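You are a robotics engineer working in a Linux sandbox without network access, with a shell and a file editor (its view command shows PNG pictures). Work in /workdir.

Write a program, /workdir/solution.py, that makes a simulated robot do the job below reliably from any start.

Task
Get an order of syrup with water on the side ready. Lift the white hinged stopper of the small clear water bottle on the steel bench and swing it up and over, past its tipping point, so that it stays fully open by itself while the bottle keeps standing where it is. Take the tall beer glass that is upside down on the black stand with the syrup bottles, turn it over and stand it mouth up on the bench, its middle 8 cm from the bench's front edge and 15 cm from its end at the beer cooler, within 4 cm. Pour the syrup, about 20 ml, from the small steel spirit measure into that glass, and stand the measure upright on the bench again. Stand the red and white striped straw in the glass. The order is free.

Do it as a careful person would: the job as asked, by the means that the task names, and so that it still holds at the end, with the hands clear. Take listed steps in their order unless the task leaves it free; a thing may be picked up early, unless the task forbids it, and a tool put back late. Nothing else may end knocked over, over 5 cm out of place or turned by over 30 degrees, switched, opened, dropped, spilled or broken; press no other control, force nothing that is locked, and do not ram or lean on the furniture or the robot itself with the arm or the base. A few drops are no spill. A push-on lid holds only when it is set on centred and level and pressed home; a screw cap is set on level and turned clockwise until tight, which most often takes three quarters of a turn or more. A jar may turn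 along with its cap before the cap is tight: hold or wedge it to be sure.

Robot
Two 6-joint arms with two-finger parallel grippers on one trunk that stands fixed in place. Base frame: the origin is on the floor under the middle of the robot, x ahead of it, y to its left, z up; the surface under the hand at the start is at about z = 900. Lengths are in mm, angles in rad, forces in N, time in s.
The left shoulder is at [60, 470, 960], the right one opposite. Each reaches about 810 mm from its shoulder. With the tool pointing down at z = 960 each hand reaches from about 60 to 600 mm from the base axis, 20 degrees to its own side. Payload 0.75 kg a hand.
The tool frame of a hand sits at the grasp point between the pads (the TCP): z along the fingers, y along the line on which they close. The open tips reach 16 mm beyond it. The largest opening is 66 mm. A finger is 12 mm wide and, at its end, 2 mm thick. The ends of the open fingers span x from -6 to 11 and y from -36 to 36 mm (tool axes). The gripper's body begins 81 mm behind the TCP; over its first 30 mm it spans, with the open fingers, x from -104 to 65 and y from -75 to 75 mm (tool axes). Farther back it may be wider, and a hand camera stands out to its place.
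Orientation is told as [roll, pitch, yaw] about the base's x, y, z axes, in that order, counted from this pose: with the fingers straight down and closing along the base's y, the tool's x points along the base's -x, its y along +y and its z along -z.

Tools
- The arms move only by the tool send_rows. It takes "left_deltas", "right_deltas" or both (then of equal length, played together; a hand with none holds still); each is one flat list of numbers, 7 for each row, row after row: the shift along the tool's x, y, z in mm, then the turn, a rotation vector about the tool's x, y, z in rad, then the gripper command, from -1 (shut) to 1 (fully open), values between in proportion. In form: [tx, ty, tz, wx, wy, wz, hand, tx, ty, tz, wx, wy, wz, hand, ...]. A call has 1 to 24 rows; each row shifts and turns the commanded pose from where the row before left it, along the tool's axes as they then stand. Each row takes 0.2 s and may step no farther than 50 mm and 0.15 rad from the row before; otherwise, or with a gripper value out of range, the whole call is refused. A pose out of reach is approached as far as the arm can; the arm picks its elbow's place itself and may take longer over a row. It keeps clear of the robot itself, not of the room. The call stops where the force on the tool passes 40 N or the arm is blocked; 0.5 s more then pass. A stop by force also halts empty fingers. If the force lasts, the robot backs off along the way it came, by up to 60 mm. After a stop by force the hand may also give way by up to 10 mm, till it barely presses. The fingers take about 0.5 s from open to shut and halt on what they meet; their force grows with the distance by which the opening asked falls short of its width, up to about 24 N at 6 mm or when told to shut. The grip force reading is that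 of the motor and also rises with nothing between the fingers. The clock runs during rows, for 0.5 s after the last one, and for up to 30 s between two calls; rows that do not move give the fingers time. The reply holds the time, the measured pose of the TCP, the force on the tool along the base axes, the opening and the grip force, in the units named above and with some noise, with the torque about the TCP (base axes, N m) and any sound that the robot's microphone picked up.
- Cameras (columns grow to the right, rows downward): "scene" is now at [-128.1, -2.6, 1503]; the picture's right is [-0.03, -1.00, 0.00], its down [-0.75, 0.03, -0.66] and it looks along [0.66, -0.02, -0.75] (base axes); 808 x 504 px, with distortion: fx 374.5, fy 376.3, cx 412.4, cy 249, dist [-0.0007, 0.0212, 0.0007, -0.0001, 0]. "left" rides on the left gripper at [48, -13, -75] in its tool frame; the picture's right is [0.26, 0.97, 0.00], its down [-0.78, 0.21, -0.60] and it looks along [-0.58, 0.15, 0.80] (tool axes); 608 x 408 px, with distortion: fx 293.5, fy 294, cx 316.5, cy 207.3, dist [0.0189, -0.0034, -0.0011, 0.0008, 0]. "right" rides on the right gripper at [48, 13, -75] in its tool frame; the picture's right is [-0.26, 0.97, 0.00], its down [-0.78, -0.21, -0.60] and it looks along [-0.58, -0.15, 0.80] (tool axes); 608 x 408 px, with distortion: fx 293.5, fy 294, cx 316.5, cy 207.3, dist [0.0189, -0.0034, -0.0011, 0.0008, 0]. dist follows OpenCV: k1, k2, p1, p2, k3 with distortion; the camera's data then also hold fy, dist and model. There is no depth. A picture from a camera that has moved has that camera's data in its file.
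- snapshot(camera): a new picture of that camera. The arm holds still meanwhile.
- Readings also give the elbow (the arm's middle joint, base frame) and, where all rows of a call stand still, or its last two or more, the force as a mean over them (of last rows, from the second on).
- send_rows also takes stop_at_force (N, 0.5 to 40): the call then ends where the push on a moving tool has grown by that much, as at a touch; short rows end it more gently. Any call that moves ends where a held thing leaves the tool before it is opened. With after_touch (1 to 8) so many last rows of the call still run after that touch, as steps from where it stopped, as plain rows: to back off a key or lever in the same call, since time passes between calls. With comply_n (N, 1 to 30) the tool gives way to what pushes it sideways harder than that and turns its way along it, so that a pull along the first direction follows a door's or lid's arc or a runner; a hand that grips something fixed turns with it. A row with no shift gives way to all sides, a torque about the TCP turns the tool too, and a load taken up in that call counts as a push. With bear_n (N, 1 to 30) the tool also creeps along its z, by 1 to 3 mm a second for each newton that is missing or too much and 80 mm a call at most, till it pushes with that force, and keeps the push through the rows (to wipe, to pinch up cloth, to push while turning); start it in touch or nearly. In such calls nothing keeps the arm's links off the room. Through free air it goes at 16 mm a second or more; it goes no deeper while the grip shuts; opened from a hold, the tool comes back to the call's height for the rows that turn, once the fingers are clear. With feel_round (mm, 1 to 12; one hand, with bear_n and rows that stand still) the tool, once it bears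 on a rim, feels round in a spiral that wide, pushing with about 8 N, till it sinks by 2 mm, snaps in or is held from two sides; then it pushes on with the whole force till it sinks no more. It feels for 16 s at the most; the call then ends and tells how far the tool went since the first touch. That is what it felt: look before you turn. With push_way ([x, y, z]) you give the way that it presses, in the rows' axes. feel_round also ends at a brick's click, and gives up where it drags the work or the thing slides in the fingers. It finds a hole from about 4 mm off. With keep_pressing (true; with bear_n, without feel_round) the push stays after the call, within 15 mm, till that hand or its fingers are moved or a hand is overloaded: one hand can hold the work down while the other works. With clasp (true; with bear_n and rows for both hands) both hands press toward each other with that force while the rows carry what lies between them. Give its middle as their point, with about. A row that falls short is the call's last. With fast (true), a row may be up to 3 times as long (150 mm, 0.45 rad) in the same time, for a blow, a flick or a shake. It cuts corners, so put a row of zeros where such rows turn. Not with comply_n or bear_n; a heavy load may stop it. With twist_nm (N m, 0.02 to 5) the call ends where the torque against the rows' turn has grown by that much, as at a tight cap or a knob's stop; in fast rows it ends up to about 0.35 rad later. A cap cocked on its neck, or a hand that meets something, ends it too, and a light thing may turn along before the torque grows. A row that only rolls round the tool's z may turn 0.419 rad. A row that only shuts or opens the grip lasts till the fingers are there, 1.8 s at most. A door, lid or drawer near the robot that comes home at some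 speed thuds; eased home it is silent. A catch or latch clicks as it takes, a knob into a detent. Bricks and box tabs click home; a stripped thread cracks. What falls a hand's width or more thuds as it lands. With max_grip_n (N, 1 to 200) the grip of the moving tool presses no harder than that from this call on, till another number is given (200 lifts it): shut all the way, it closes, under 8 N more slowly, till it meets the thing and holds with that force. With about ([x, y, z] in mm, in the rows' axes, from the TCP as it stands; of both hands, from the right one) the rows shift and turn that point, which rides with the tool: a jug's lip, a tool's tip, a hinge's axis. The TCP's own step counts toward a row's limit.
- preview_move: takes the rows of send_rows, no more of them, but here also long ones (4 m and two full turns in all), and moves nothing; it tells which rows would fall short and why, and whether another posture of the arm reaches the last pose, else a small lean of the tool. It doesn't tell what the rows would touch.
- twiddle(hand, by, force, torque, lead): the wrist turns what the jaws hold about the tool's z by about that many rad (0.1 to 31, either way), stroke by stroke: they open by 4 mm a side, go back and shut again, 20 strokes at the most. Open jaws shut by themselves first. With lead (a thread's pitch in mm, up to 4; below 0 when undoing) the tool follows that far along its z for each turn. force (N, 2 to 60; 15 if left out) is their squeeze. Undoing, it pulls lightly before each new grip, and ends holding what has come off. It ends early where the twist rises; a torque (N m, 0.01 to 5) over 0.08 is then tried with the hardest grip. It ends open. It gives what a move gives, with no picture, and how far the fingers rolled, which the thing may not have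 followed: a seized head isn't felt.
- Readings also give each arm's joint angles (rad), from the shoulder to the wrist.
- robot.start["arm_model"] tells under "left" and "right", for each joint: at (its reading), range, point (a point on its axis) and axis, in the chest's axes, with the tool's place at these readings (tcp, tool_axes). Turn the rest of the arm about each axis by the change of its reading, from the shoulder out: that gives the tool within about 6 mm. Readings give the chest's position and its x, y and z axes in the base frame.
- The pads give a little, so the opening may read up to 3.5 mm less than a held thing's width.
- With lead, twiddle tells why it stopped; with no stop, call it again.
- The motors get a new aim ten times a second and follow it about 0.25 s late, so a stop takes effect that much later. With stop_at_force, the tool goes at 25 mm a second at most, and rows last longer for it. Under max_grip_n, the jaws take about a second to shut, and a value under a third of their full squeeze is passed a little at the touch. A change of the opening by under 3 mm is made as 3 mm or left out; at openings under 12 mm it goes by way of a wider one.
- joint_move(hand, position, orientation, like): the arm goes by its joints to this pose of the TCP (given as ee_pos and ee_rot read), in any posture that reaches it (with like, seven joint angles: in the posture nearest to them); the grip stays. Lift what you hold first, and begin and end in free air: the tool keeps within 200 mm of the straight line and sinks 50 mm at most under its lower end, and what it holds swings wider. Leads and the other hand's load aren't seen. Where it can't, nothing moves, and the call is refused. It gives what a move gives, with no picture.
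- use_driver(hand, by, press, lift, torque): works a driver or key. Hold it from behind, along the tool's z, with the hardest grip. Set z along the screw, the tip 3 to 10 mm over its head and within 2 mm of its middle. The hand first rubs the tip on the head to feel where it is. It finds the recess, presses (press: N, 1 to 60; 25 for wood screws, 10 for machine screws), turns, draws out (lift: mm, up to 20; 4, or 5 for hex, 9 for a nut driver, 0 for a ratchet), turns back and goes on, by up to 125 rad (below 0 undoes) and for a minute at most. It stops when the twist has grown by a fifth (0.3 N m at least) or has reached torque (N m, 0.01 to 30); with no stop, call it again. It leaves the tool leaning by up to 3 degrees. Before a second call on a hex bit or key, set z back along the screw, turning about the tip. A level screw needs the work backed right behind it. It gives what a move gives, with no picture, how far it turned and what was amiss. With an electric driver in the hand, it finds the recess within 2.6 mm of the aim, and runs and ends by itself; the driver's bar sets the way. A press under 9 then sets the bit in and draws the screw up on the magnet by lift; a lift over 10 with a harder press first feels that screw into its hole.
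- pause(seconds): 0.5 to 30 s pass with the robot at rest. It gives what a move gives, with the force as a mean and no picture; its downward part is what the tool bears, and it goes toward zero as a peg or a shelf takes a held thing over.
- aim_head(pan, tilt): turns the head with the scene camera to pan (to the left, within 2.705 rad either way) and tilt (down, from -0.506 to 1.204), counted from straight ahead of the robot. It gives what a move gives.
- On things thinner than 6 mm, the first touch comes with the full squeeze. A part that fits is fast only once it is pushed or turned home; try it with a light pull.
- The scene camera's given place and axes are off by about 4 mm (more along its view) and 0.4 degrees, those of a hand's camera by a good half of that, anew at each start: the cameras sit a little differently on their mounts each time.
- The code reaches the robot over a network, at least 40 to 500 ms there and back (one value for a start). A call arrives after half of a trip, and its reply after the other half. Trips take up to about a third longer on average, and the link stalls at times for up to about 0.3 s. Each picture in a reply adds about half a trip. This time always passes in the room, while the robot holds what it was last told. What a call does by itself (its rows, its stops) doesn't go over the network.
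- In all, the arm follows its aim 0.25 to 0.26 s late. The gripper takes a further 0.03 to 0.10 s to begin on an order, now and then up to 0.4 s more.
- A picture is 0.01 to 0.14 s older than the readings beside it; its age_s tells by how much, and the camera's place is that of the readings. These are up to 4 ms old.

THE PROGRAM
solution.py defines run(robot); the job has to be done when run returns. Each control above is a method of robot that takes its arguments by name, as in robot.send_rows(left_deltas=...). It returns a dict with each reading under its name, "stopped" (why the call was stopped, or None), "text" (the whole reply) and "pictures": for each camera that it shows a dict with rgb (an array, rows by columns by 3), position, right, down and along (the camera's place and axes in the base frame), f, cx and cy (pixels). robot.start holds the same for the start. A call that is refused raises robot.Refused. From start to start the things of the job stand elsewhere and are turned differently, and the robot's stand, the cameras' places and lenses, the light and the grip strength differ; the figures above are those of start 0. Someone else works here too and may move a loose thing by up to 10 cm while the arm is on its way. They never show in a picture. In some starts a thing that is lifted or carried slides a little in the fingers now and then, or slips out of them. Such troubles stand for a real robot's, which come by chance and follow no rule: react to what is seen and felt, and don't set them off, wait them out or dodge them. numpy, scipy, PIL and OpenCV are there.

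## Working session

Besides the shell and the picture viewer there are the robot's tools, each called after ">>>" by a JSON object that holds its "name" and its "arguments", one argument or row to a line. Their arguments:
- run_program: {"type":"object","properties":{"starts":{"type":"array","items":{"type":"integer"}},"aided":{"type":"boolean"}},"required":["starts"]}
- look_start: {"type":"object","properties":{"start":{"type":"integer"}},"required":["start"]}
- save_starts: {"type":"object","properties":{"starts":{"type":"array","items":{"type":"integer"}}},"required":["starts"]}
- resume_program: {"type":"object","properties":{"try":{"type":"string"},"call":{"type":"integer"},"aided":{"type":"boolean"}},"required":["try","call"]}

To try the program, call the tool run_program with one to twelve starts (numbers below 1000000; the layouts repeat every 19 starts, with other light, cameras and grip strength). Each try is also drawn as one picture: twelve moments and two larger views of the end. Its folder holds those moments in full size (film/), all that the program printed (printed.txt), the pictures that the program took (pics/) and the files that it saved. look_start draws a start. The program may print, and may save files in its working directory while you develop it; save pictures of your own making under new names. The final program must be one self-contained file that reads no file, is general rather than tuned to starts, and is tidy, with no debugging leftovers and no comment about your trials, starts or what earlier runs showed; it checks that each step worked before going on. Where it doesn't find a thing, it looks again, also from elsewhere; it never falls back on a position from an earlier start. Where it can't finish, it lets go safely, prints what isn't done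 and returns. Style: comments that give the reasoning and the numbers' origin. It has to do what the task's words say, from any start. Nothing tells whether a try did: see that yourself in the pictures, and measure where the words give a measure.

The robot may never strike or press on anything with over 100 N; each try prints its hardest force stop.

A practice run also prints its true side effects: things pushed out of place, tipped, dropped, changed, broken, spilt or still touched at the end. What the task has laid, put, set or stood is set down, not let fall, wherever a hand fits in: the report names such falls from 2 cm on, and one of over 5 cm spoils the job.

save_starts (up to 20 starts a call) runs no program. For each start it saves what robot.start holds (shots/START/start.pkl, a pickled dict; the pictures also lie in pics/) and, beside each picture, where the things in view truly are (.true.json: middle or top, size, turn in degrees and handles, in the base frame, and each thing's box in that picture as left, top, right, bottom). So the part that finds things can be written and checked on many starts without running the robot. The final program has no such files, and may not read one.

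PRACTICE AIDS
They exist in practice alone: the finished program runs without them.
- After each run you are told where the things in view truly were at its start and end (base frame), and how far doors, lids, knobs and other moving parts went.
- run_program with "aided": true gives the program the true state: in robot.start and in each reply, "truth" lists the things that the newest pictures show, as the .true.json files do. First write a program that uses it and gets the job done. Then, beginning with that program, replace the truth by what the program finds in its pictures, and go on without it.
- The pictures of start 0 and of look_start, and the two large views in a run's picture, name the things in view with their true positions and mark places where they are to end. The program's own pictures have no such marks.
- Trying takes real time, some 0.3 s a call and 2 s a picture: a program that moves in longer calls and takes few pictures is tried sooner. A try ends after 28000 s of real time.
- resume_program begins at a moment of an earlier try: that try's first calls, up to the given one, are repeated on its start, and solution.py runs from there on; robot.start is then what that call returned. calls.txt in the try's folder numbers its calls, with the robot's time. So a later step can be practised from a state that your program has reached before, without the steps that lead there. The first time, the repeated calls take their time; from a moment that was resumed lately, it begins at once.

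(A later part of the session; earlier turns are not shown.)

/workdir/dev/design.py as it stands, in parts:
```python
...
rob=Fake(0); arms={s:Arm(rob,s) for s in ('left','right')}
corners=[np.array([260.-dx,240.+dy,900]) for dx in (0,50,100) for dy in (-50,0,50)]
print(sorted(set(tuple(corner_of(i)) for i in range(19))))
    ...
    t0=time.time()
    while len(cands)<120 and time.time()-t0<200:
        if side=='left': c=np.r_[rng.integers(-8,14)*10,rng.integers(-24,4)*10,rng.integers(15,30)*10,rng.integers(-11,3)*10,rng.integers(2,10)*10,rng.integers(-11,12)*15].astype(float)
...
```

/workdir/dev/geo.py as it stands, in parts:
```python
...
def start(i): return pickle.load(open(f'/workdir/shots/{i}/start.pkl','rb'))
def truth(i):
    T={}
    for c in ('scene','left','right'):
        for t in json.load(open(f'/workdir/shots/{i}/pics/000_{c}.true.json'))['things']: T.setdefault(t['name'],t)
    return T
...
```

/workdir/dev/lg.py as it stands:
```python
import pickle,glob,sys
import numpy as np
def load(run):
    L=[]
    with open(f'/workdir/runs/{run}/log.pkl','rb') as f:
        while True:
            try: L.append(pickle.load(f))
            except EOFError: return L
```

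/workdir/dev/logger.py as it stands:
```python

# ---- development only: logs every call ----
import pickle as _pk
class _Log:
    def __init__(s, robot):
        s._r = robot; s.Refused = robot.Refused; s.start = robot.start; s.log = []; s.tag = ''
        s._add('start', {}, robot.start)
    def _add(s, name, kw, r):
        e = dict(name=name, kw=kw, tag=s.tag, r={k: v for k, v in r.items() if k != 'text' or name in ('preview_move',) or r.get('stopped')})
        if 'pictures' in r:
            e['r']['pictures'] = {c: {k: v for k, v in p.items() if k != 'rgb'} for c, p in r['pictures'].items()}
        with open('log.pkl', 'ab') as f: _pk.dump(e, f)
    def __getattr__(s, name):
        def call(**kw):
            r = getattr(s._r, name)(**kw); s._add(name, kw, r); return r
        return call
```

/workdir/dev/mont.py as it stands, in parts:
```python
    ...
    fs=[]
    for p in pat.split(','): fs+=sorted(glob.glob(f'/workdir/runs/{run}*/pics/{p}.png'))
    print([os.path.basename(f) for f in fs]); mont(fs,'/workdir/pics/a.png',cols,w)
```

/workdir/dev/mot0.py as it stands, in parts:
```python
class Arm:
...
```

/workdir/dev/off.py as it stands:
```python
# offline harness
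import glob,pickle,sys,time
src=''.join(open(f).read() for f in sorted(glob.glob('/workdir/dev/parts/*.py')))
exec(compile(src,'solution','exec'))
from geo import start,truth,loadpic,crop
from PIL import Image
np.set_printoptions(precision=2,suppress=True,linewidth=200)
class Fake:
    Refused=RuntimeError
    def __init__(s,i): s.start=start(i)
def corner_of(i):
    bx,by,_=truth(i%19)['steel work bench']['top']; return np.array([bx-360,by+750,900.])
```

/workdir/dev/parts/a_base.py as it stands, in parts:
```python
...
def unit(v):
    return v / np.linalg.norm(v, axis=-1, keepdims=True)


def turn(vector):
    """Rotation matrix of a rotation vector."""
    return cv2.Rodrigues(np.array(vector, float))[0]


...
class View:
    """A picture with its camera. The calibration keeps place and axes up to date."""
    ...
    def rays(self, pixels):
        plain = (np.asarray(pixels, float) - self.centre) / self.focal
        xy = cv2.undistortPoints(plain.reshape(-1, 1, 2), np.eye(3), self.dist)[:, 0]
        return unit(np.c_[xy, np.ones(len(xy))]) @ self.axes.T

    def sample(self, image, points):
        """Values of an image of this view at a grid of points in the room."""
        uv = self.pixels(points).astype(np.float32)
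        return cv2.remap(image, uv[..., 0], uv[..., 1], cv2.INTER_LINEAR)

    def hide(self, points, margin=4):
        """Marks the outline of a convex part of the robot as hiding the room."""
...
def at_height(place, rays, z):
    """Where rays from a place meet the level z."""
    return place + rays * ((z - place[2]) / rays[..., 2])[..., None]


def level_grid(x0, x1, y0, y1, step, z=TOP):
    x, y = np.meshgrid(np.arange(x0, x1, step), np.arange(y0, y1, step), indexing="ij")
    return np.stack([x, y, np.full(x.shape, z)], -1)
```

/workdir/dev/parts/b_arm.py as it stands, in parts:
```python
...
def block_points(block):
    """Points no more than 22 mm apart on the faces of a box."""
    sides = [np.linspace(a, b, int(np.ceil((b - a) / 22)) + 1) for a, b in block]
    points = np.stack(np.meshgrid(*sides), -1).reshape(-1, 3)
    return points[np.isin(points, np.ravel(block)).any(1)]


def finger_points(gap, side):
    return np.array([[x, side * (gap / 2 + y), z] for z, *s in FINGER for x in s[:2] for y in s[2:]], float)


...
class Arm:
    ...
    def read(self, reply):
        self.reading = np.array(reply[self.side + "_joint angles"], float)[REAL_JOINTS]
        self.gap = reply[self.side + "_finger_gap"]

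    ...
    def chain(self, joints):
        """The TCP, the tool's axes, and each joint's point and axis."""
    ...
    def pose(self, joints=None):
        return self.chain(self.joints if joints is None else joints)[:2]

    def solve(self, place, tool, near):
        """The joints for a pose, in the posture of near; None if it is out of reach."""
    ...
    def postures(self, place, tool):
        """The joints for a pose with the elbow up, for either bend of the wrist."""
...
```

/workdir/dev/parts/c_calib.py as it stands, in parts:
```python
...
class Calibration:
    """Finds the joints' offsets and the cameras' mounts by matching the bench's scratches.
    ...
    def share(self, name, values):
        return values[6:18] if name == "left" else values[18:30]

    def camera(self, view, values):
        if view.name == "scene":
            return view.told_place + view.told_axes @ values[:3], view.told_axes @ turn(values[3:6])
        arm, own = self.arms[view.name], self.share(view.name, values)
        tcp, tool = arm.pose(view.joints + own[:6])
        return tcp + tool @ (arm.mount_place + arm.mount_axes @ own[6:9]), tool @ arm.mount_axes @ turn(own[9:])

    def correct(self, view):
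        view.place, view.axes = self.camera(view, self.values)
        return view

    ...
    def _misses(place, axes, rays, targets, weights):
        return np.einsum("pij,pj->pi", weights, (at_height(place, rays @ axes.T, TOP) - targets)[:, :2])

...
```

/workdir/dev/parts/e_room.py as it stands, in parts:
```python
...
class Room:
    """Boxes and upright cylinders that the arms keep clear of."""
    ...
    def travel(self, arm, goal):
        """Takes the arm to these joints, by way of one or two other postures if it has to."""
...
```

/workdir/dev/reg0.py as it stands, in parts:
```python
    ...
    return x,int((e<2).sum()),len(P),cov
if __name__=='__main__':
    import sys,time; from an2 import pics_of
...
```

```bash
cd /workdir/dev; sed -i 's/corners=\[np.array(\[260.-dx,240.+dy,900\]) for dx in (0,50,100) for dy in (-50,0,50)\]/corners=[np.array([260.+dx,290.+dy,900]) for dx in (0,50,100) for dy in (-50,0,50)]/; s/len(cands)<120/len(cands)<400/' design.py; time python3 design.py
cat > design2.py <<'EOF'
from off import *
rob=Fake(0); arms={s:Arm(rob,s) for s in ('left','right')}
res=pickle.load(open('cands.pkl','rb'))
C=np.array([310.,290,900])
scene=View('scene',rob.start['pictures']['scene'])
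cal=Calibration(arms,scene,C)
class V: pass
def info(side,j,pts):
    v=V(); v.name=side; v.joints=j
    z=np.zeros(30); p,a=cal.camera(v,z); rays=(pts-p)@a; sr=(pts-scene.place)@scene.axes
    def f(x):
        p,a=cal.camera(v,x); sp,sa=cal.camera(scene,x)
        return (at_height(p,rays@a.T,900)-at_height(sp,sr@sa.T,900))[:,:2].ravel()/0.5/np.sqrt(len(pts)/20)
    J=np.array([(f(np.eye(30)[k]*cal.SPREAD[k]*1e-3)-f(z))/1e-3 for k in range(30)]).T
    return J.T@J
def work(side):
    arm=arms[side]; W=[]
    L=[((278,161,80),(22,0,180)),((80,-150,80),(-25,0,0)),((80,-150,200),(-25,10,100)),((200,-180,45),(-30,30,0)),((190,-310,250),(-60,20,0))] if side=='left' else [((150,-400,5),(0,90,0)),((80,-150,250),(50,10,90)),((190,-310,250),(50,20,0))]
    for p,o in L:
        js=arm.postures(C+p,aim(*o))
        for j in js[:2]:
            def f(x):
                return arm.pose(j+cal.share(side,x)[:6])[0]
            W.append(np.array([(f(np.eye(30)[k]*cal.SPREAD[k]*1e-3)-f(np.zeros(30)))/1e-3 for k in range(30)]).T)
    return W
I={s:[info(s,js[4],pts) for c,js,pts in res[s]] for s in res}
W={s:work(s) for s in res}
def cost(H,s=None):
    S=np.linalg.inv(H); return [np.sqrt(np.trace(w@S@w.T)) for k in W if s in(None,k) for w in W[k]]
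sel={'left':[0,1,2,3,4,5,6],'right':[0,1,2,3,4]}
for it in range(3):
    for s in sel:
        for n in range(len(sel[s])):
            H=np.eye(30)+sum(I[k][i] for k in sel for m,i in enumerate(sel[k]) if (k,m)!=(s,n))
            sel[s][n]=int(np.argmin([np.sum(np.square(cost(H+x))) for x in I[s]]))
H=np.eye(30)+sum(I[k][i] for k in sel for i in sel[k])
print(np.array(cost(H,'left')),np.array(cost(H,'right')))
print(np.sqrt(np.diag(np.linalg.inv(H)))*cal.SPREAD*np.r_[1,1,1,57,57,57,np.tile([57]*6+[1]*3+[57]*3,2)])
for s in sel:
    for i in sel[s]: print(s,res[s][i][0],res[s][i][1][4],len(res[s][i][2]))
EOF
time python3 design2.py
```

```text
[(np.float64(260.0), np.float64(240.0), np.float64(900.0)), (np.float64(260.0), np.float64(290.0), np.float64(900.0)), (np.float64(260.0), np.float64(340.0), np.float64(900.0)), (np.float64(310.0), np.float64(290.0), np.float64(900.0)), (np.float64(310.0), np.float64(340.0), np.float64(900.0)), (np.float64(360.0), np.float64(290.0), np.float64(900.0))]
left 400
right 400
[0.11 0.12 0.11 0.11 0.11 0.11 0.12 0.13 0.13 0.14] [0.14 0.19 0.19 0.17 0.19]
[0.46 0.43 0.25 0.03 0.03 0.01 0.01 0.01 0.01 0.01 0.01 0.23 0.23 0.11 0.17 0.01 0.14 0.18 0.01 0.02 0.02 0.01 0.01 0.23 0.25 0.19 0.21 0.02 0.14 0.18]
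left [ -70. -180.  230.  -40.   20.  165.] [ 1.42 -0.36  2.15 -1.28  0.71 -1.39] 216
left [ -70. -190.  170.   20.   20. -165.] [ 1.56  0.31  1.56 -1.13  1.77 -1.42] 123
left [ 130.  -30.  260. -100.   40. -105.] [0.14 0.19 1.23 0.88 1.69 0.36] 223
left [   0. -230.  210.  -80.   40.   15.] [ 0.86 -0.05  1.71  0.59  0.78 -1.07] 145
left [-30.  20. 270. -70.  30. -15.] [-0.02 -0.66  2.11  0.99  1.35 -1.03] 161
left [ 130. -140.  180. -100.   40.  -15.] [ 0.39  0.28  1.36  0.87  1.35 -1.23] 152
left [-80. -20. 210. -70.  40. -75.] [ 0.45 -0.78  2.27  0.67  1.05  0.37] 224
right [  20. -730.  150.   40.   30. -135.] [-0.53 -0.63  2.49  1.12  1.13  2.25] 163
right [ -60. -420.  170.   40.   40.  -75.] [ 1.28 -0.33  2.12 -0.71  0.7  -0.33] 118
right [ 160. -720.  180.   90.   40. -135.] [-0.27  0.23  1.44  0.84  1.71  2.1 ] 155
right [ 130. -560.  260.  100.   20.  105.] [0.04 0.18 1.44 1.21 1.68 0.16] 168
right [ -20. -460.  220.  -20.   50.    0.] [ 1.26  0.01  1.52 -0.7   1.63  1.57] 120
real	0m18.558s
user	0m18.480s
sys	0m0.798s

real	0m6.254s
user	0m6.416s
sys	0m0.040s
```

```bash
cd /workdir/dev; cat > o1.py <<'EOF'
from off import *
ims=[]
for i in (0,3,5,8,11,14):
    v=View('scene',start(i)['pictures']['scene']); g=level_grid(150,750,-400,560,2.0)
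    im=v.sample(v.rgb,g)[::-1,::-1].copy(); C=corner_of(i)
    cv2.circle(im,(int((558-C[1])/2),int((748-C[0])/2)),3,(0,255,0),1)
    ims.append((255*(im/255.)**0.7).astype(np.uint8))
Image.fromarray(np.vstack([np.hstack(ims[:3]),np.hstack(ims[3:])])).save('../pics/a.png')
EOF
python3 o1.py
```

```text
(no output)
```

View /workdir/pics/a.png

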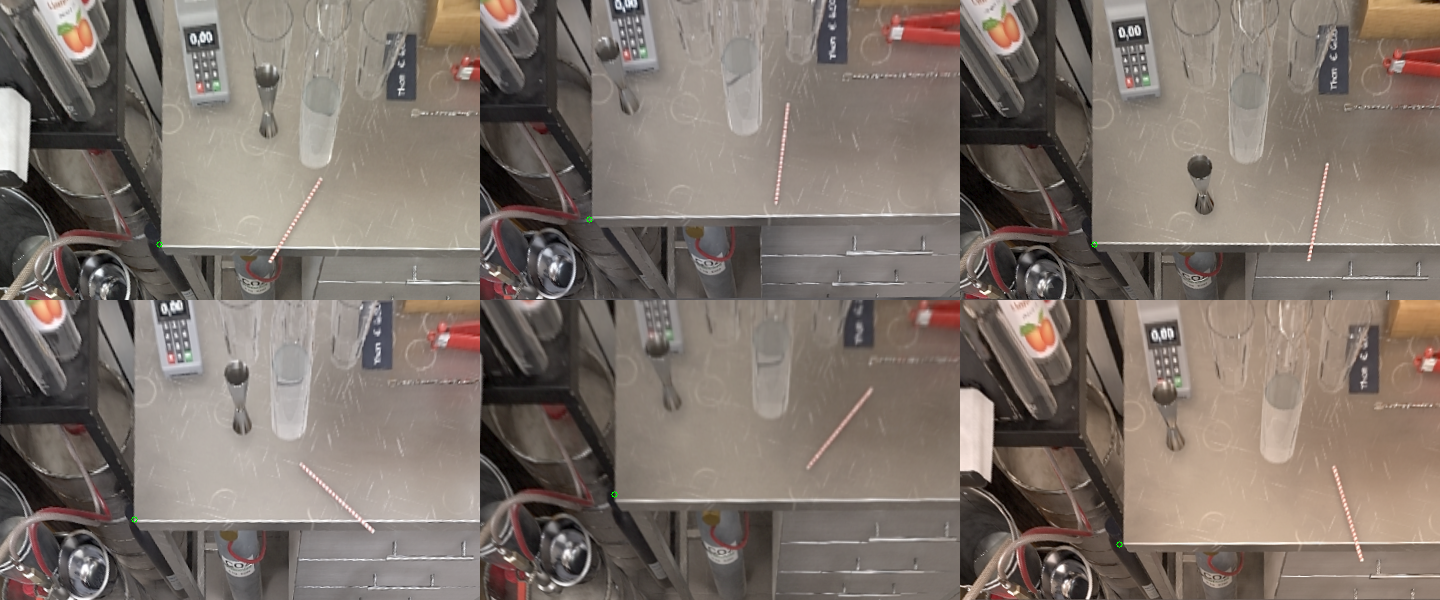

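```bash
cd /workdir/dev; cat > parts/d_find.py <<'EOF'

# --- Finding things ------------------------------------------------------------------------

def find_corner(scene):
    """The bench's front corner at the cooler, from its two edges as seen from above."""
    grid = level_grid(120, 800, -500, 560, 1.0)
    xs, ys = grid[:, 0, 0], grid[0, :, 1]
    grey = cv2.GaussianBlur(scene.sample(scene.grey, grid), (0, 0), 1.5)
    # The end is the longest straight step from light steel to the dark gap beside it. Medians
    # along an edge ignore whatever stands on it or crosses it.
    fall = -np.gradient(grey, axis=1)
    step = np.median(fall[(xs > 400) & (xs < 680)], axis=0) * (ys > 50)
    end = step.argmax()
    # The front edge gleams. The drawers' edges below it run the same way, but seem nearer.
    profile = np.median(grey[:, max(0, end - 420):end - 10], axis=1)
    ridge = 2 * profile - np.roll(profile, 6) - np.roll(profile, -6)
    ridge[:6] = ridge[xs > 520] = 0
    front = np.flatnonzero((ridge > 0.4 * ridge.max()) & (ridge == maximum_filter(ridge, 15)))
    if step[end] < 0.02 or ridge.max() < 0.06:
        return None
    return np.array([xs[front[-1]], ys[end], TOP])
EOF
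cat > o2.py <<'EOF'
from off import *
for i in range(19):
    v=View('scene',start(i)['pictures']['scene'])
    c=find_corner(v); print(i,None if c is None else c-corner_of(i))
EOF
python3 o2.py
```

```text
0 [-5. -5.  0.]
1 [-1. -3.  0.]
2 [11. 69.  0.]
3 [ 6. -5.  0.]
4 [9. 5. 0.]
5 [2. 4. 0.]
6 [7. 2. 0.]
7 [ 3. -9.  0.]
8 [-3.  0.  0.]
9 [5. 6. 0.]
10 [-1. -4.  0.]
11 [-12.  -2.   0.]
12 [ 9. -1.  0.]
13 [ 1. -7.  0.]
14 [ 3. -9.  0.]
15 [12.  7.  0.]
16 [8. 2. 0.]
17 [ 4. -3.  0.]
18 [-1.  7.  0.]
```

```bash
cd /workdir/dev; sed -i 's/for i in (0,3,5,8,11,14)/for i in (2,1,4,7,12,15)/' o1.py; python3 o1.py
```

```text
(no output)
```

View /workdir/pics/a.png

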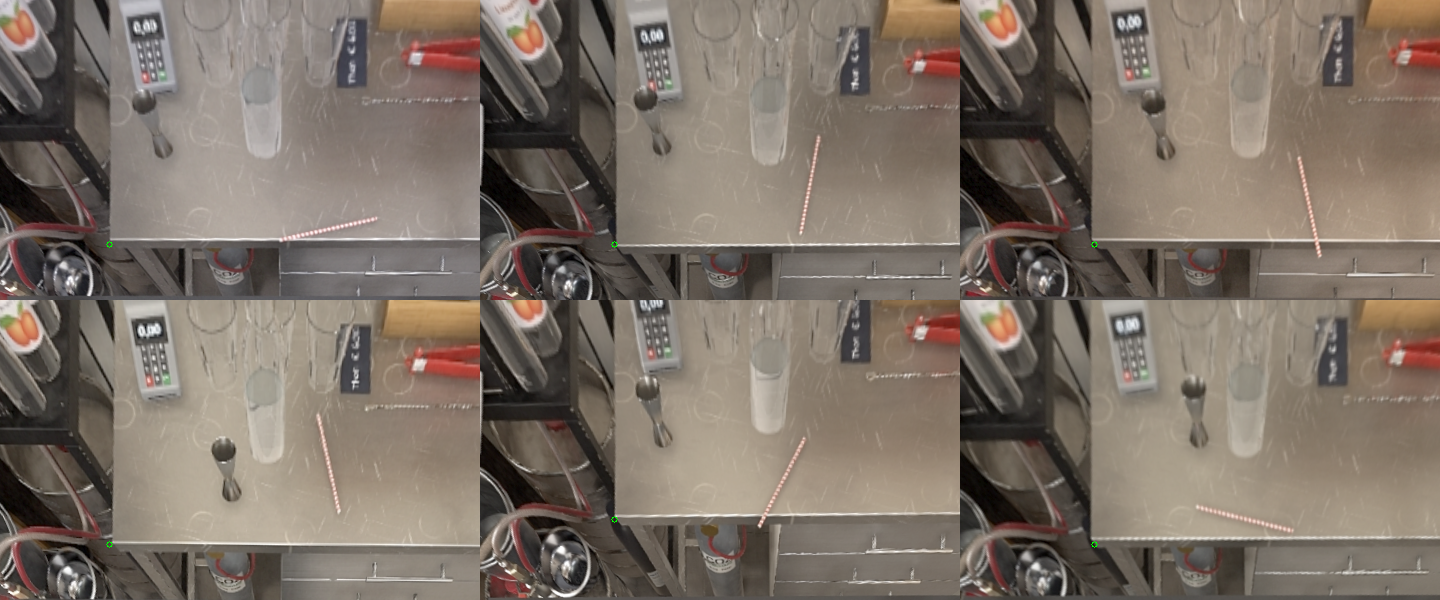

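```bash
cd /workdir/dev; cat > parts/d_find.py <<'EOF'

# --- Finding things ------------------------------------------------------------------------

def strong_peaks(values):
    return np.flatnonzero((values >= 0.4 * values.max()) & (values == maximum_filter(values, 15)))


def find_corner(scene):
    """The bench's front corner at the cooler, from its two edges as seen from above."""
    grid = level_grid(120, 800, -500, 560, 1.0)
    xs, ys = grid[:, 0, 0], grid[0, :, 1]
    grey = cv2.GaussianBlur(scene.sample(scene.grey, grid), (0, 0), 1.5)
    # Coming from the right, the end is the first long step from light steel to dark. Medians
    # along an edge ignore whatever stands on it or crosses it.
    step = np.median(-np.gradient(grey, axis=1)[(xs > 380) & (xs < 650)], axis=0) * (ys > 50)
    end = strong_peaks(step)[0]
    # The front edge gleams. The drawers' edges below it run the same way, but seem nearer.
    profile = np.median(grey[:, max(0, end - 420):end - 10], axis=1)
    ridge = (2 * profile - np.roll(profile, 6) - np.roll(profile, -6)) * ((xs > 130) & (xs < 520))
    front = strong_peaks(ridge)[-1]
    if step[end] < 0.02 or ridge[front] < 0.06:
        return None
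    return np.array([xs[front], ys[end], TOP])
EOF
python3 o2.py | tr '\n' ' '
cat > parts/e_room_eyes.py <<'EOF'


class Eyes:
    """Takes pictures, places their cameras and marks what the robot itself hides in them."""

    def __init__(self, robot, arms):
        self.robot, self.arms, self.calibration = robot, arms, None

    def take(self, name):
        view = View(name, self.robot.snapshot(camera=name)["pictures"][name])
        if name != "scene":
            # The arm may have crept since its last reading; the picture's own data are newer.
            arm, tool = self.arms[name], view.told_axes @ self.arms[name].mount_axes.T
            view.joints = arm.solve(view.told_place - tool @ arm.mount_place, tool, arm.reading)
            if view.joints is not None:
                arm.reading = view.joints
            view.joints = arm.reading
        if self.calibration:
            self.calibration.correct(view)
        for arm in self.arms.values():
            tcp, tool, joints, _ = arm.chain(arm.joints)
            for side in (-1, 1):
                view.hide(tcp + finger_points(arm.gap, side) @ tool.T)
            if arm.side != name:
                view.hide(tcp + HAND_POINTS @ tool.T, 10)
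                cube = block_points([(-50, 50)] * 3)  # the links are up to 100 thick
                for a, b in zip([joints[1], joints[2], joints[4]], [joints[2], joints[4], tcp - 130 * tool[:, 2]]):
                    view.hide(np.vstack([a + cube, b + cube]))
        return view
EOF
cat > build.py <<'EOF'
# usage: build.py [dev-tail.py]  -> writes /workdir/solution.py
import glob,sys
src=''.join(open(f).read() for f in sorted(glob.glob('/workdir/dev/parts/*.py')))
for f in sys.argv[1:]: src+='\n\n'+open(f).read()
open('/workdir/solution.py','w').write(src)
compile(src,'solution','exec'); print(len(src.splitlines()),'lines')
EOF
cat > t_cal.py <<'EOF'
import pickle, time
LOOKS = {"left": [((-30, 20, 270), (-70, 30, -15)), ((-80, -20, 210), (-70, 40, -75)), ((130, -30, 260), (-100, 40, -105)),
                  ((100, -110, 200), (-100, 40, -15)), ((0, -150, 220), (-50, 75, 60)), ((-10, -120, 230), (-20, 80, 0)),
                  ((-70, -180, 230), (-40, 20, 165))],
         "right": [((20, -730, 170), (40, 30, -135)), ((130, -560, 260), (100, 20, 105)), ((-20, -460, 220), (-20, 50, 0)),
                   ((-60, -420, 170), (40, 40, -75)), ((60, -520, 200), (30, 85, 0))]}
class J: pass
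def save(job, name):
    r = job.robot
    for o in [job, job.eyes] + list(job.arms.values()): o.robot = None
    pickle.dump(job, open(name + '.pkl', 'wb'))
    for o in [job, job.eyes] + list(job.arms.values()): o.robot = r
def run(robot):
    robot = _Log(robot)
    np.set_printoptions(precision=2, suppress=True, linewidth=200)
    T = {t['name']: t for t in robot.start['truth']}
    job = J(); job.robot = robot
    job.arms = arms = {s: Arm(robot, s) for s in ("left", "right")}
    job.eyes = eyes = Eyes(robot, arms)
    robot.aim_head(pan=0.1, tilt=0.8)
    scene = eyes.take("scene")
    C = find_corner(scene)
    bx, by, _ = T['steel work bench']['top']; CT = np.array([bx - 360, by + 750, 900.])
    print('corner', C, CT)
    room = Room(C); room.posts['bottle'] = (C[:2] + [190, -310], 45, 275); room.posts['glass'] = (C[:2] + [278, 161], 32, 160)
    room.boxes['things'] = np.array([[-10, 330], [-320, 0], [0, 95]], float) + C[:, None]
    eyes.calibration = cal = Calibration(arms, scene, C)
    for side, arm in arms.items():
        home = arm.joints
        for place, angles in LOOKS[side]:
            js = [j for j in arm.postures(C + place, aim(*angles)) if j[4] > 0.3]
            if not js: print('no posture', place); continue
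            t0 = time.time()
            room.travel(arm, js[0]); t1 = time.time()
            v = eyes.take(side); t2 = time.time(); ok = cal.add(v)
            print(side, place, 'miss', arm.pose()[0] - C - place, ok, len(cal.matches[-1][1]) if ok else 0, np.degrees(arm.offset), 'sag', arm.sag * 1000, round(t1 - t0, 1), round(t2 - t1, 1), round(time.time() - t2, 1))
        room.travel(arm, home)
    print(cal.values[:3], np.degrees(cal.values[3:6]), cal.values[12:15], cal.values[24:27])
    print('corner', find_corner(scene) - CT)
    job.corner = find_corner(scene)
    try: save(job, 'job')
    except Exception as e: print('save', e)
EOF
python3 build.py logger.py t_cal.py
```

```text
0 [-5. -5.  0.] 1 [-1. -3.  0.] 2 [11. -2.  0.] 3 [ 6. -5.  0.] 4 [9. 5. 0.] 5 [2. 4. 0.] 6 [7. 2. 0.] 7 [ 3. -8.  0.] 8 [-3.  0.  0.] 9 [5. 6. 0.] 10 [-1. -4.  0.] 11 [-12.  -2.   0.] 12 [ 9. -1.  0.] 13 [ 1. -6.  0.] 14 [ 3. -9.  0.] 15 [12.  7.  0.] 16 [8. 2. 0.] 17 [ 4. -3.  0.] 18 [-1.  6.  0.] 679 lines
```

>>> {"name": "run_program", "arguments": {
  "starts": [0],
  "aided": true
}}

```text
start 0: the program ran to its end; ended at 109 s after 35 calls; force stops 0; side effects: none; picture: runs/009_start0/film.png
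truly, at the start (base frame, mm): swing stopper middle [448.0, -70.0, 1143.0], turned to 0.0 degrees (shut 0.0, open 125.0); tall beer glass middle [538.0, 401.0, 979.0], turned 75.0 degrees; steel work bench top [620.0, -510.0, 900.0], turned -90.0 degrees; spirit measure middle [501.0, 23.0, 944.0], turned -48.0 degrees; paper straw middle [313.0, -32.0, 903.0], turned -31.0 degrees; black steel stand middle [733.0, 570.0, 450.0], turned -90.0 degrees; water flow lever middle [435.0, 513.0, 1274.0], turned to 80.0 degrees (shut 0.0, open 90.0); faceted tumbler middle [396.0, 551.0, 1021.0], turned -80.0 degrees; paper towel middle [419.0, 588.0, 971.0], its own corners [[346.0, 725.0, 973.0], [346.0, 469.0, 947.0], [492.0, 462.0, 950.0], [492.0, 725.0, 974.0]], 96% lying open; drip tray grid middle [419.0, 601.0, 970.0], turned -90.0 degrees; syrup bottle cap middle [616.0, 381.0, 1206.0], turned -48.0 degrees; bar spoon middle [535.0, -410.0, 904.0], turned -90.0 degrees; peach syrup bottle middle [616.0, 381.0, 1058.0], turned -48.0 degrees; braided beer hose middle [402.0, 462.0, 768.0]; tongs middle [625.0, -486.0, 915.0], turned -90.0 degrees; bucket bail middle [356.0, 595.0, 771.0], turned to -0.0 degrees (shut 0.0, open 170.0)
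truly, at the end (base frame, mm): swing stopper middle [448.0, -70.0, 1143.0], turned to 0.0 degrees (shut 0.0, open 125.0); tall beer glass middle [538.0, 401.0, 979.0], turned 75.0 degrees; steel work bench top [620.0, -510.0, 900.0], turned -90.0 degrees; spirit measure middle [501.0, 23.0, 944.0], turned -48.0 degrees; paper straw middle [313.0, -32.0, 903.0], turned -31.0 degrees; black steel stand middle [733.0, 570.0, 450.0], turned -90.0 degrees; water flow lever middle [435.0, 513.0, 1274.0], turned to 80.0 degrees (shut 0.0, open 90.0); faceted tumbler middle [396.0, 551.0, 1021.0], turned -80.0 degrees; chilled water tap handle middle [403.0, 548.0, 1339.0], turned to 0.0 degrees (shut 0.0, open 48.0); paper towel middle [419.0, 588.0, 971.0], its own corners [[346.0, 725.0, 973.0], [346.0, 469.0, 947.0], [492.0, 462.0, 950.0], [492.0, 725.0, 974.0]], 96% lying open; drip tray grid middle [419.0, 601.0, 970.0], turned -90.0 degrees; beer tap handle middle [403.0, 633.0, 1345.0], turned to 0.0 degrees (shut 0.0, open 48.0); syrup bottle cap middle [616.0, 381.0, 1206.0], turned -48.0 degrees; bar spoon middle [535.0, -410.0, 904.0], turned -90.0 degrees; peach syrup bottle middle [616.0, 381.0, 1058.0], turned -48.0 degrees; braided beer hose middle [402.0, 462.0, 768.0]
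truly, parts that move: swing stopper turns from 0 (shut) to 125 (open) degrees: 0 at the start, 0 to 0 on the way, 0 at the end; water flow lever turns from 0 (shut) to 90 (open) degrees: 80 at the start, 80 to 80 on the way, 80 at the end; bucket bail turns from 0 (shut) to 170 (open) degrees: -0 at the start, -0 to -0 on the way, -0 at the end; chilled water tap handle turns from 0 (shut) to 48 (open) degrees: 0 at the start, 0 to 0 on the way, 0 at the end; beer tap handle turns from 0 (shut) to 48 (open) degrees: 0 at the start, 0 to 0 on the way, 0 at the end; card reader cancel key slides from 0 (shut) to 2 (open) mm: -0 at the start, -0 to -0 on the way, -0 at the end; card reader zero key slides from 0 (shut) to 2 (open) mm: -0 at the start, -0 to -0 on the way, -0 at the end; top drawer slides from 0 (shut) to 475 (open) mm: 0 at the start, 0 to 0 on the way, 0 at the end
corner [254. 235. 900.] [260. 240. 900.]
left (-30, 20, 270) miss [ 0.17  4.78 -1.27] True 38 [ 0.16 -0.06  0.   -2.09 -0.21 -2.9 ] sag [  4.72  -4.37   4.01 -10.28  -0.41  -1.54] 6.1 2.2 0.8
left (-80, -20, 210) miss [ 0.65 -2.63  0.19] True 139 [ 0.63 -0.17 -0.39 -2.77 -0.54 -2.04] sag [  8.13   6.88   4.71 -15.48  -4.55   8.57] 10.1 2.8 0.9
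left (130, -30, 260) miss [ 2.9  -2.14 -2.68] True 130 [ 1.48  0.45 -0.79 -3.63 -1.02 -0.95] sag [  1.79   7.95  -1.32 -11.14   0.58   3.91] 7.6 2.5 0.9
left (100, -110, 200) miss [ 1.66 -0.68 -1.53] True 53 [ 1.36  0.78 -1.15 -3.48 -0.95 -1.11] sag [ 2.42  9.09  0.31 -7.03 -1.91  6.09] 7.2 2.5 0.3
left (0, -150, 220) miss [-0.39  0.44 -2.63] True 103 [ 1.3   0.81 -1.14 -3.43 -1.01 -1.17] sag [ 5.72 12.1   4.64 -9.85 -1.29 -0.07] 6.3 1.9 0.4
left (-10, -120, 230) miss [-0.22 -1.21 -2.07] True 101 [ 1.35  0.77 -1.07 -3.46 -1.03 -1.11] sag [  7.23  20.98   0.66 -11.75  -0.32   5.17] 7.7 3.2 0.4
left (-70, -180, 230) miss [ 2.95  5.02 -1.28] True 230 [ 1.08  0.59 -1.01 -3.3  -1.03 -1.31] sag [ 5.43 15.13  9.29 -9.36  4.54  6.65] 16.0 1.8 0.6
right (20, -730, 170) miss [-9.95  1.96 -8.82] True 101 [ 0.52  0.26 -0.24 -3.99  1.26 -2.01] sag [ -7.8    4.77   4.56   3.15   4.44 -10.26] 17.6 2.6 0.8
right (130, -560, 260) miss [ 0.61  6.75 -0.15] True 91 [ 1.21  0.35 -0.12 -3.86  0.63 -1.73] sag [ 0.41  3.34 -2.67 -6.83  0.33  2.86] 18.0 2.2 0.9
right (-20, -460, 220) miss [ 1.63 -6.34 -5.13] True 216 [ 0.17  0.05 -0.07 -3.79  1.45 -2.27] sag [ 7.22 12.58 10.45 -4.9  -0.55  6.1 ] 16.8 2.0 1.0
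right (-60, -420, 170) miss [-0.88  2.77  2.23] True 92 [ 0.51  0.64 -0.53 -3.68  1.44 -2.04] sag [  8.42   9.01   7.98 -13.75   8.56   2.7 ] 14.0 2.4 0.5
right (60, -520, 200) miss [-0.96 -0.39  3.43] True 137 [ 0.46  0.04  0.07 -3.66  1.16 -2.  ] sag [ 6.47 -1.75  8.43 -9.28 -2.68  6.35] 8.1 2.5 0.6
[ -1.1   -6.17 -10.52] [ 0.25  0.17 -0.06] [ 3.43 -2.97  1.47] [-0.12  0.39  5.31]
corner [ 3. -1.  0.]
save Can't pickle <class '<run_path>.J'>: import of module '<run_path>' failed
```

```bash
cd /workdir; ls runs/009_start0 runs/009_start0/pics | head -70; cat runs/009_start0/calls.txt | cut -c1-150 | head -40; cat runs/009_start0/pics/004_left.json
```

```text
runs/009_start0:
calls.txt
film
film.png
job.pkl
log.pkl
pics
printed.txt
solution.py

runs/009_start0/pics:
000_left.json
000_left.png
000_right.json
000_right.png
000_scene.json
000_scene.png
002_scene.json
002_scene.png
004_left.json
004_left.png
007_left.json
007_left.png
010_left.json
010_left.png
013_left.json
013_left.png
015_left.json
015_left.png
019_left.json
019_left.png
023_left.json
023_left.png
032_right.json
032_right.png
036_right.json
036_right.png
040_right.json
040_right.png
044_right.json
044_right.png
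047_right.json
047_right.png
1 1.3 s aim_head
2 1.9 s snapshot
3 6.4 s send_rows
4 6.9 s snapshot
5 13.2 s send_rows
6 13.7 s snapshot
7 19.6 s send_rows
8 20.0 s snapshot
9 25.7 s send_rows
10 26.2 s snapshot
11 30.5 s send_rows
12 30.9 s snapshot
13 36.2 s send_rows
14 36.7 s snapshot
15 43.1 s send_rows
16 46.5 s send_rows
17 46.9 s snapshot
18 50.5 s send_rows
19 55.9 s send_rows
20 58.8 s send_rows
21 64.6 s send_rows
22 68.2 s send_rows
23 68.7 s snapshot
24 75.5 s send_rows
25 78.0 s send_rows
26 78.5 s snapshot
27 85.4 s send_rows
28 88.1 s send_rows
29 88.6 s snapshot
30 95.7 s send_rows
31 97.0 s send_rows
32 97.6 s snapshot
33 103.2 s send_rows
34 103.7 s snapshot
35 108.6 s send_rows
{"position": [169.5, 328.8, 1171.2], "right": [0.7404, 0.5279, -0.4161], "down": [0.2983, 0.2966, 0.9072], "along": [0.6023, -0.7958, 0.0621], "f": 293.5, "cx": 316.5, "cy": 207.3, "fy": 294.0, "dist": [0.0189, -0.0034, -0.0011, 0.0008, 0], "model": "radial", "age_s": 0.105}
```

View /workdir/runs/009_start0/film.png

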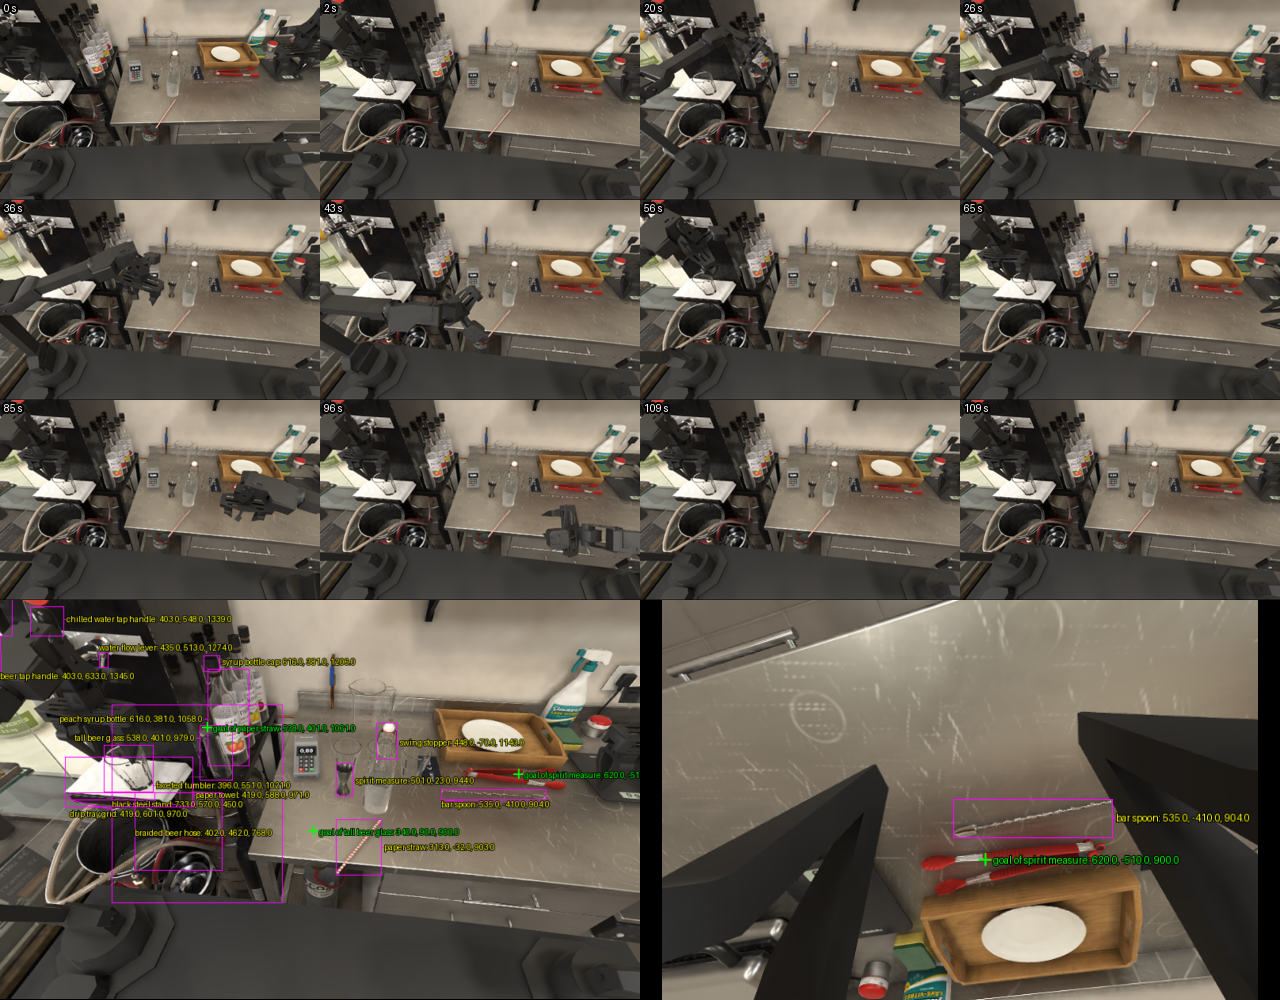

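```bash
cd /workdir/dev; cat > rp.py <<'EOF'
# offline replay of a logged run: rebuilds arms, eyes, views
from off import *
import lg, os
class Rob:
    Refused=RuntimeError
class Replay:
    def __init__(s,run,calibrate=True,base=None):
        s.run=os.path.basename(sorted(glob.glob(f'/workdir/runs/{run}*'))[-1]); s.L=L=lg.load(s.run)
        files=sorted(glob.glob(f'/workdir/runs/{s.run}/pics/*.png'))
        s.files=files
        rob=Rob(); rob.start=dict(L[0]['r'])
        if base is None:
            for c in rob.start['pictures']: rob.start['pictures'][c]['rgb']=np.array(Image.open(f'/workdir/runs/{s.run}/pics/000_{c}.png').convert('RGB'))
            s.arms={k:Arm(rob,k) for k in('left','right')}; s.eyes=Eyes(rob,s.arms)
        else:
            s.arms=base.arms; s.eyes=base.eyes; s.eyes.robot=rob
        shots=[f for f in files if not os.path.basename(f).startswith('000')]
        n=sum(e['name']=='snapshot' for e in L); shots=shots[len(shots)-n:]
        s.views=[]; k=0; s.truth={}
        for e in L:
            r=e['r']
            if 'left_joint angles' in r:
                for a in s.arms.values(): a.read(r)
            for t in r.get('truth',[]): s.truth[t['name']]=t
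            if e['name']=='snapshot':
                c=e['kw']['camera']; p=dict(r['pictures'][c]); p['rgb']=np.array(Image.open(shots[k]).convert('RGB'))
                rob.snapshot=lambda camera,p=p:{'pictures':{camera:p}}
                v=s.eyes.take(c); v.file=os.path.basename(shots[k]); v.tag=e['tag']; v.truth=dict(s.truth); v.gap=s.arms[c].gap if c!='scene' else None; k+=1; s.views.append(v)
                if calibrate and c=='scene' and s.eyes.calibration is None:
                    s.eyes.calibration=Calibration(s.arms,v,find_corner(v))
                elif calibrate and c!='scene' and s.eyes.calibration and e['tag'] in('','cal'): s.eyes.calibration.add(v)
        s.cal=s.eyes.calibration
        if s.cal:
            for v in s.views: s.cal.correct(v)
def report(cal):
    for view,rays,sr,w in cal.matches:
        cal.correct(view); t=at_height(cal.scene.place,sr@cal.scene.axes.T,TOP)
        m=cal._misses(view.place,view.axes,rays,t,w)
        fit=least_squares(lambda v:cal._misses(view.place+v[3:],turn(v[:3])@view.axes,rays,t,w).ravel(),np.zeros(6),x_scale=[.01]*3+[3]*3)
        print(getattr(view,'file',''),len(rays),'rms %.2f free %.2f'%(np.sqrt((m**2).mean()),np.sqrt((fit.fun**2).mean())),'dpos',fit.x[3:],'drot',np.degrees(fit.x[:3]),view.joints)
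if __name__=='__main__':
    R=Replay(sys.argv[1]); report(R.cal); print(R.cal.values*np.r_[1,1,1,57.3,57.3,57.3,np.tile([57.3]*6+[1]*3+[57.3]*3,2)])
EOF
python3 rp.py 009
```

```text
004_left.png 38 rms 0.52 free 0.25 dpos [-1.34  0.89  2.14] drot [ 0.14 -0.1  -0.  ] [ 0.47 -0.83  2.18  0.76  1.02 -0.65]
007_left.png 139 rms 0.88 free 0.25 dpos [-0.98  0.71  2.61] drot [-0.02  0.27 -0.09] [ 1.07 -0.78  2.28  0.2   0.8   1.15]
010_left.png 130 rms 0.63 free 0.23 dpos [ 1.42 -0.94  3.63] drot [ 0.28  0.38 -0.  ] [0.3  0.04 1.43 0.91 1.54 0.46]
013_left.png 53 rms 0.43 free 0.21 dpos [-2.36 -0.87  3.11] drot [ 0.41 -0.07  0.33] [ 0.52  0.05  1.63  0.93  1.25 -1.12]
015_left.png 103 rms 0.44 free 0.27 dpos [-1.3  -0.5   3.14] drot [0.27 0.06 0.21] [ 1.11  0.08  1.3  -0.01  1.54 -0.78]
019_left.png 101 rms 0.67 free 0.21 dpos [ 0.12 -2.42  3.96] drot [0.39 0.3  0.27] [ 1.13  0.07  1.26 -0.07  1.71  0.81]
023_left.png 230 rms 0.46 free 0.27 dpos [0.85 1.25 1.62] drot [ 0.06  0.13 -0.07] [ 1.61 -0.21  2.01 -1.24  0.93 -1.27]
032_right.png 101 rms 0.71 free 0.19 dpos [3.25 1.07 1.76] drot [-0.32  0.19  0.3 ] [-1.04 -0.66  2.44  1.03  1.6   2.08]
036_right.png 91 rms 0.70 free 0.25 dpos [-0.98  2.56  0.91] drot [-0.26 -0.13  0.04] [-0.11 -0.    1.67  1.24  1.77  0.11]
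040_right.png 216 rms 0.60 free 0.22 dpos [0.06 1.74 1.45] drot [-0.03  0.17 -0.17] [ 1.37 -0.21  1.78 -0.62  1.68  1.71]
044_right.png 92 rms 0.73 free 0.21 dpos [ 3.12  1.44 -0.25] drot [0.15 0.46 0.07] [ 1.48 -0.56  2.29 -0.72  0.86 -0.14]
047_right.png 137 rms 0.43 free 0.24 dpos [ 0.94 -0.05  1.16] drot [ 0.02  0.13 -0.02] [ 0.63 -0.22  1.67  0.06  1.56  0.15]
[ -1.1   -6.17 -10.52   0.25   0.17  -0.06   1.5    0.77  -1.09  -3.34  -0.95  -1.38   3.43  -2.97   1.47  -0.36  -0.21  -0.2    0.46   0.04   0.07  -3.66   1.16  -2.    -0.12   0.39   5.31   0.22
  -0.09  -0.08]
```

```bash
cd /workdir/dev; cat > an9.py <<'EOF'
from rp import *
R=Replay(sys.argv[1]); cal=R.cal; arms=R.arms
def torque(arm,j):
    tcp,tool,P,A=arm.chain(j)
    masses=[(1,(P[1]+P[2])/2,0.8),(2,(P[2]+P[3])/2,0.45),(3,(P[3]+P[4])/2,0.41),(4,(P[4]+P[5])/2,0.12),(5,tcp-110*tool[:,2],0.55)]
    t=np.zeros(6)
    for link,c,m in masses:
        for i in range(link+1): t[i]+=np.cross(c-P[i],[0,0,-9.81*m])@A[i]/1000
    return t
def fit(names):
    ext={'flex':np.tile([.005,.005,.005,.03,.03,.03],1),'base':np.array([3.,3,3]*2),'len':np.array([2.,2,2]*2),'gain':np.tile([.01]*6,2),'scale':np.array([0.01]),'sin':np.tile([.01]*12,2)}
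    sp=np.concatenate([cal.SPREAD]+[ext[n] for n in names])
    def split(x):
        d={};k=30
        for n in names: d[n]=x[k:k+len(ext[n])];k+=len(ext[n])
        return d
    def cam(v,x):
        d=split(x); s=int(v.name=='right'); arm=arms[v.name]; own=cal.share(v.name,x)
        j=v.joints+own[:6]
        if 'flex' in d: j=j+d['flex']*torque(arm,v.joints)
        if 'gain' in d: j=j+d['gain'][6*s:6*s+6]*v.joints
        if 'sin' in d: j=j+d['sin'][12*s:12*s+6]*np.sin(v.joints)+d['sin'][12*s+6:12*s+12]*np.cos(v.joints)
        tcp,tool,P,A=arm.chain(j)
        if 'base' in d: tcp=tcp+d['base'][3*s:3*s+3]
        if 'len' in d: tcp=tcp+d['len'][3*s]*unit(P[2]-P[1])+d['len'][3*s+1]*unit(P[4]-P[2])
        return tcp+tool@(arm.mount_place+arm.mount_axes@own[6:9]),tool@arm.mount_axes@turn(own[9:])
    def res(x):
        p,a=cal.camera(cal.scene,x); out=[x/sp]
        for v,rays,sr,w in cal.matches:
            m=cal._misses(*cam(v,x),rays,at_height(p,sr@a.T,TOP),w).ravel()
            out.append(m/0.25/np.sqrt(max(1,len(rays)/20)))
        return np.concatenate(out)
    f=least_squares(res,np.zeros(len(sp)),x_scale=sp)
    p,a=cal.camera(cal.scene,f.x)
    rms=[np.sqrt((cal._misses(*cam(v,f.x),rays,at_height(p,sr@a.T,TOP),w)**2).mean()) for v,rays,sr,w in cal.matches]
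    print(names,'cost %.0f prior %.0f'%(2*f.cost,((f.x/sp)**2).sum()),np.array(rms))
    print('   ',f.x[:30]*np.r_[1,1,1,57.3,57.3,57.3,np.tile([57.3]*6+[1]*3+[57.3]*3,2)])
    for n,v in split(f.x).items(): print('   ',n,v*(1 if n in('base','len') else 1000))
for names in ([],['flex'],['base'],['len'],['gain'],['flex','base'],['flex','gain'],['flex','base','gain'],['sin']): fit(names)
EOF
python3 an9.py 009
```

```text
[] cost 2914 prior 28 [0.49 0.82 0.63 0.44 0.44 0.64 0.49 0.7  0.7  0.61 0.73 0.52]
    [ -1.56  -6.7  -10.12   0.21   0.21  -0.07   1.5    0.78  -1.11  -3.34  -0.95  -1.38   3.51  -3.04   1.45  -0.36  -0.22  -0.2    0.43   0.09   0.02  -3.66   1.19  -2.02  -0.11   0.08   5.48   0.19
  -0.09  -0.07]
['flex'] cost 2019 prior 34 [0.29 0.61 0.49 0.42 0.47 0.54 0.53 0.49 0.61 0.64 0.44 0.44]
    [-1.65 -5.99 -8.22  0.12  0.16 -0.13  1.58  0.32 -1.65 -3.23 -0.92 -1.27  3.4  -3.39  2.8  -0.28 -0.19 -0.18  0.68  0.21 -1.15 -3.58  1.48 -1.96 -0.73 -1.84  6.53 -0.02  0.03  0.02]
    flex [-0.    0.54  4.12  7.81 -3.76 -7.84]
['base'] cost 2674 prior 27 [0.59 0.91 0.65 0.43 0.38 0.57 0.56 0.6  0.62 0.56 0.61 0.39]
    [ 1.22 -4.92 -9.68  0.3   0.05  0.02  1.48  1.02 -1.12 -3.36 -0.96 -1.38  3.28 -2.91  1.21 -0.36 -0.2  -0.18  0.42 -0.05  0.09 -3.65  1.24 -2.01 -0.55  0.06  5.17  0.14 -0.07 -0.06]
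    base [-1.21 -0.66  2.38 -0.23  1.21 -1.38]
['len'] cost 2020 prior 65 [0.46 0.65 0.54 0.44 0.41 0.42 0.52 0.62 0.45 0.42 0.57 0.47]
    [-4.9  -5.65 -7.52  0.27  0.45 -0.16  1.48  0.5  -0.91 -3.35 -0.91 -1.37  3.4  -3.49  2.   -0.37 -0.22 -0.21  0.6  -1.01  1.2  -3.65  1.35 -1.86 -2.12 -2.66  6.93 -0.05 -0.15 -0.1 ]
    len [-1.03  1.71 -0.    2.2  10.04  0.  ]
['gain'] cost 1479 prior 72 [0.31 0.65 0.44 0.39 0.4  0.42 0.36 0.33 0.47 0.51 0.28 0.44]
    [-0.47 -5.03 -8.23  0.27  0.03 -0.14  1.22  0.82 -2.52 -3.28 -1.29 -1.22  2.18 -3.51  2.01 -0.29 -0.12 -0.11  0.38  0.56 -2.96 -3.57  2.74 -1.72 -1.36 -4.48 10.3  -0.14  0.02  0.02]
    gain [ 3.77 12.8  13.2  -2.07  9.18  2.64 11.23 16.21 17.99 -3.71 -6.   -3.62]
['flex', 'base'] cost 1012 prior 33 [0.32 0.49 0.33 0.37 0.37 0.34 0.44 0.33 0.36 0.36 0.27 0.26]
    [ 0.56 -3.23 -2.95  0.22  0.06 -0.09  1.43 -0.13 -1.41 -3.23 -1.06 -1.31  2.98 -3.49  4.03 -0.2  -0.15 -0.14  0.62 -0.2  -1.06 -3.59  1.38 -1.91 -0.78 -2.08  7.24  0.03 -0.02 -0.01]
    flex [-0.    1.45  5.67 14.29  0.85 -3.98]
    base [-1.34 -3.82  3.09  0.2   4.03  0.38]
['flex', 'gain'] cost 1415 prior 79 [0.31 0.62 0.44 0.41 0.4  0.37 0.36 0.31 0.44 0.52 0.27 0.43]
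    [ 0.13 -4.61 -7.71  0.32 -0.04 -0.15  1.1  -1.   -1.7  -3.3  -1.21 -1.21  1.91 -3.5   1.78 -0.31 -0.09 -0.09  0.36 -1.05 -2.79 -3.57  2.98 -1.73 -1.46 -5.26 11.2  -0.14  0.01  0.02]
    flex [-0.    7.16 -5.43 -8.37 -0.95 -2.26]
    gain [  5.   -24.31  15.2   -5.25   9.35   3.1   12.75 -13.39  24.71  -6.63  -7.85  -3.61]
['flex', 'base', 'gain'] cost 854 prior 39 [0.32 0.48 0.28 0.29 0.41 0.3  0.36 0.27 0.3  0.33 0.22 0.28]
    [ 0.72 -2.35 -5.28  0.32 -0.02 -0.11  1.12 -0.56 -1.77 -3.25 -1.12 -1.28  2.44 -3.2   2.02 -0.27 -0.11 -0.11  0.47 -0.87 -1.26 -3.6   1.61 -1.87 -1.01 -2.38  7.49  0.01 -0.03 -0.02]
    flex [ 0.    3.26  4.05  4.43  1.27 -2.56]
    base [-0.95 -4.27  1.93  0.3   4.61 -0.51]
    gain [  4.25  -4.54   5.17  -3.29   4.94   1.93   4.14 -14.37   3.07  -3.56   0.36  -1.31]
['sin'] cost 833 prior 85 [0.33 0.31 0.3  0.37 0.44 0.32 0.35 0.2  0.27 0.27 0.23 0.29]
    [ -3.82  -2.7  -11.42   0.42   0.45  -0.04   0.82  -1.25  -0.45  -3.1    0.92  -1.19   1.58  -3.09   1.06  -0.17  -0.09  -0.08  -0.01  -0.07  -0.79  -2.76   2.15  -3.    -0.3   -2.86   8.29  -0.29
  -0.07  -0.07]
    sin [ 16.17  -0.7  -18.19   0.2  -28.09   3.72   8.66  38.21  -9.01  -8.6  -16.54   2.71  22.45   3.13  -1.01 -12.     5.9   27.02   2.4    3.4   -3.56 -19.72  12.43  25.1 ]
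```

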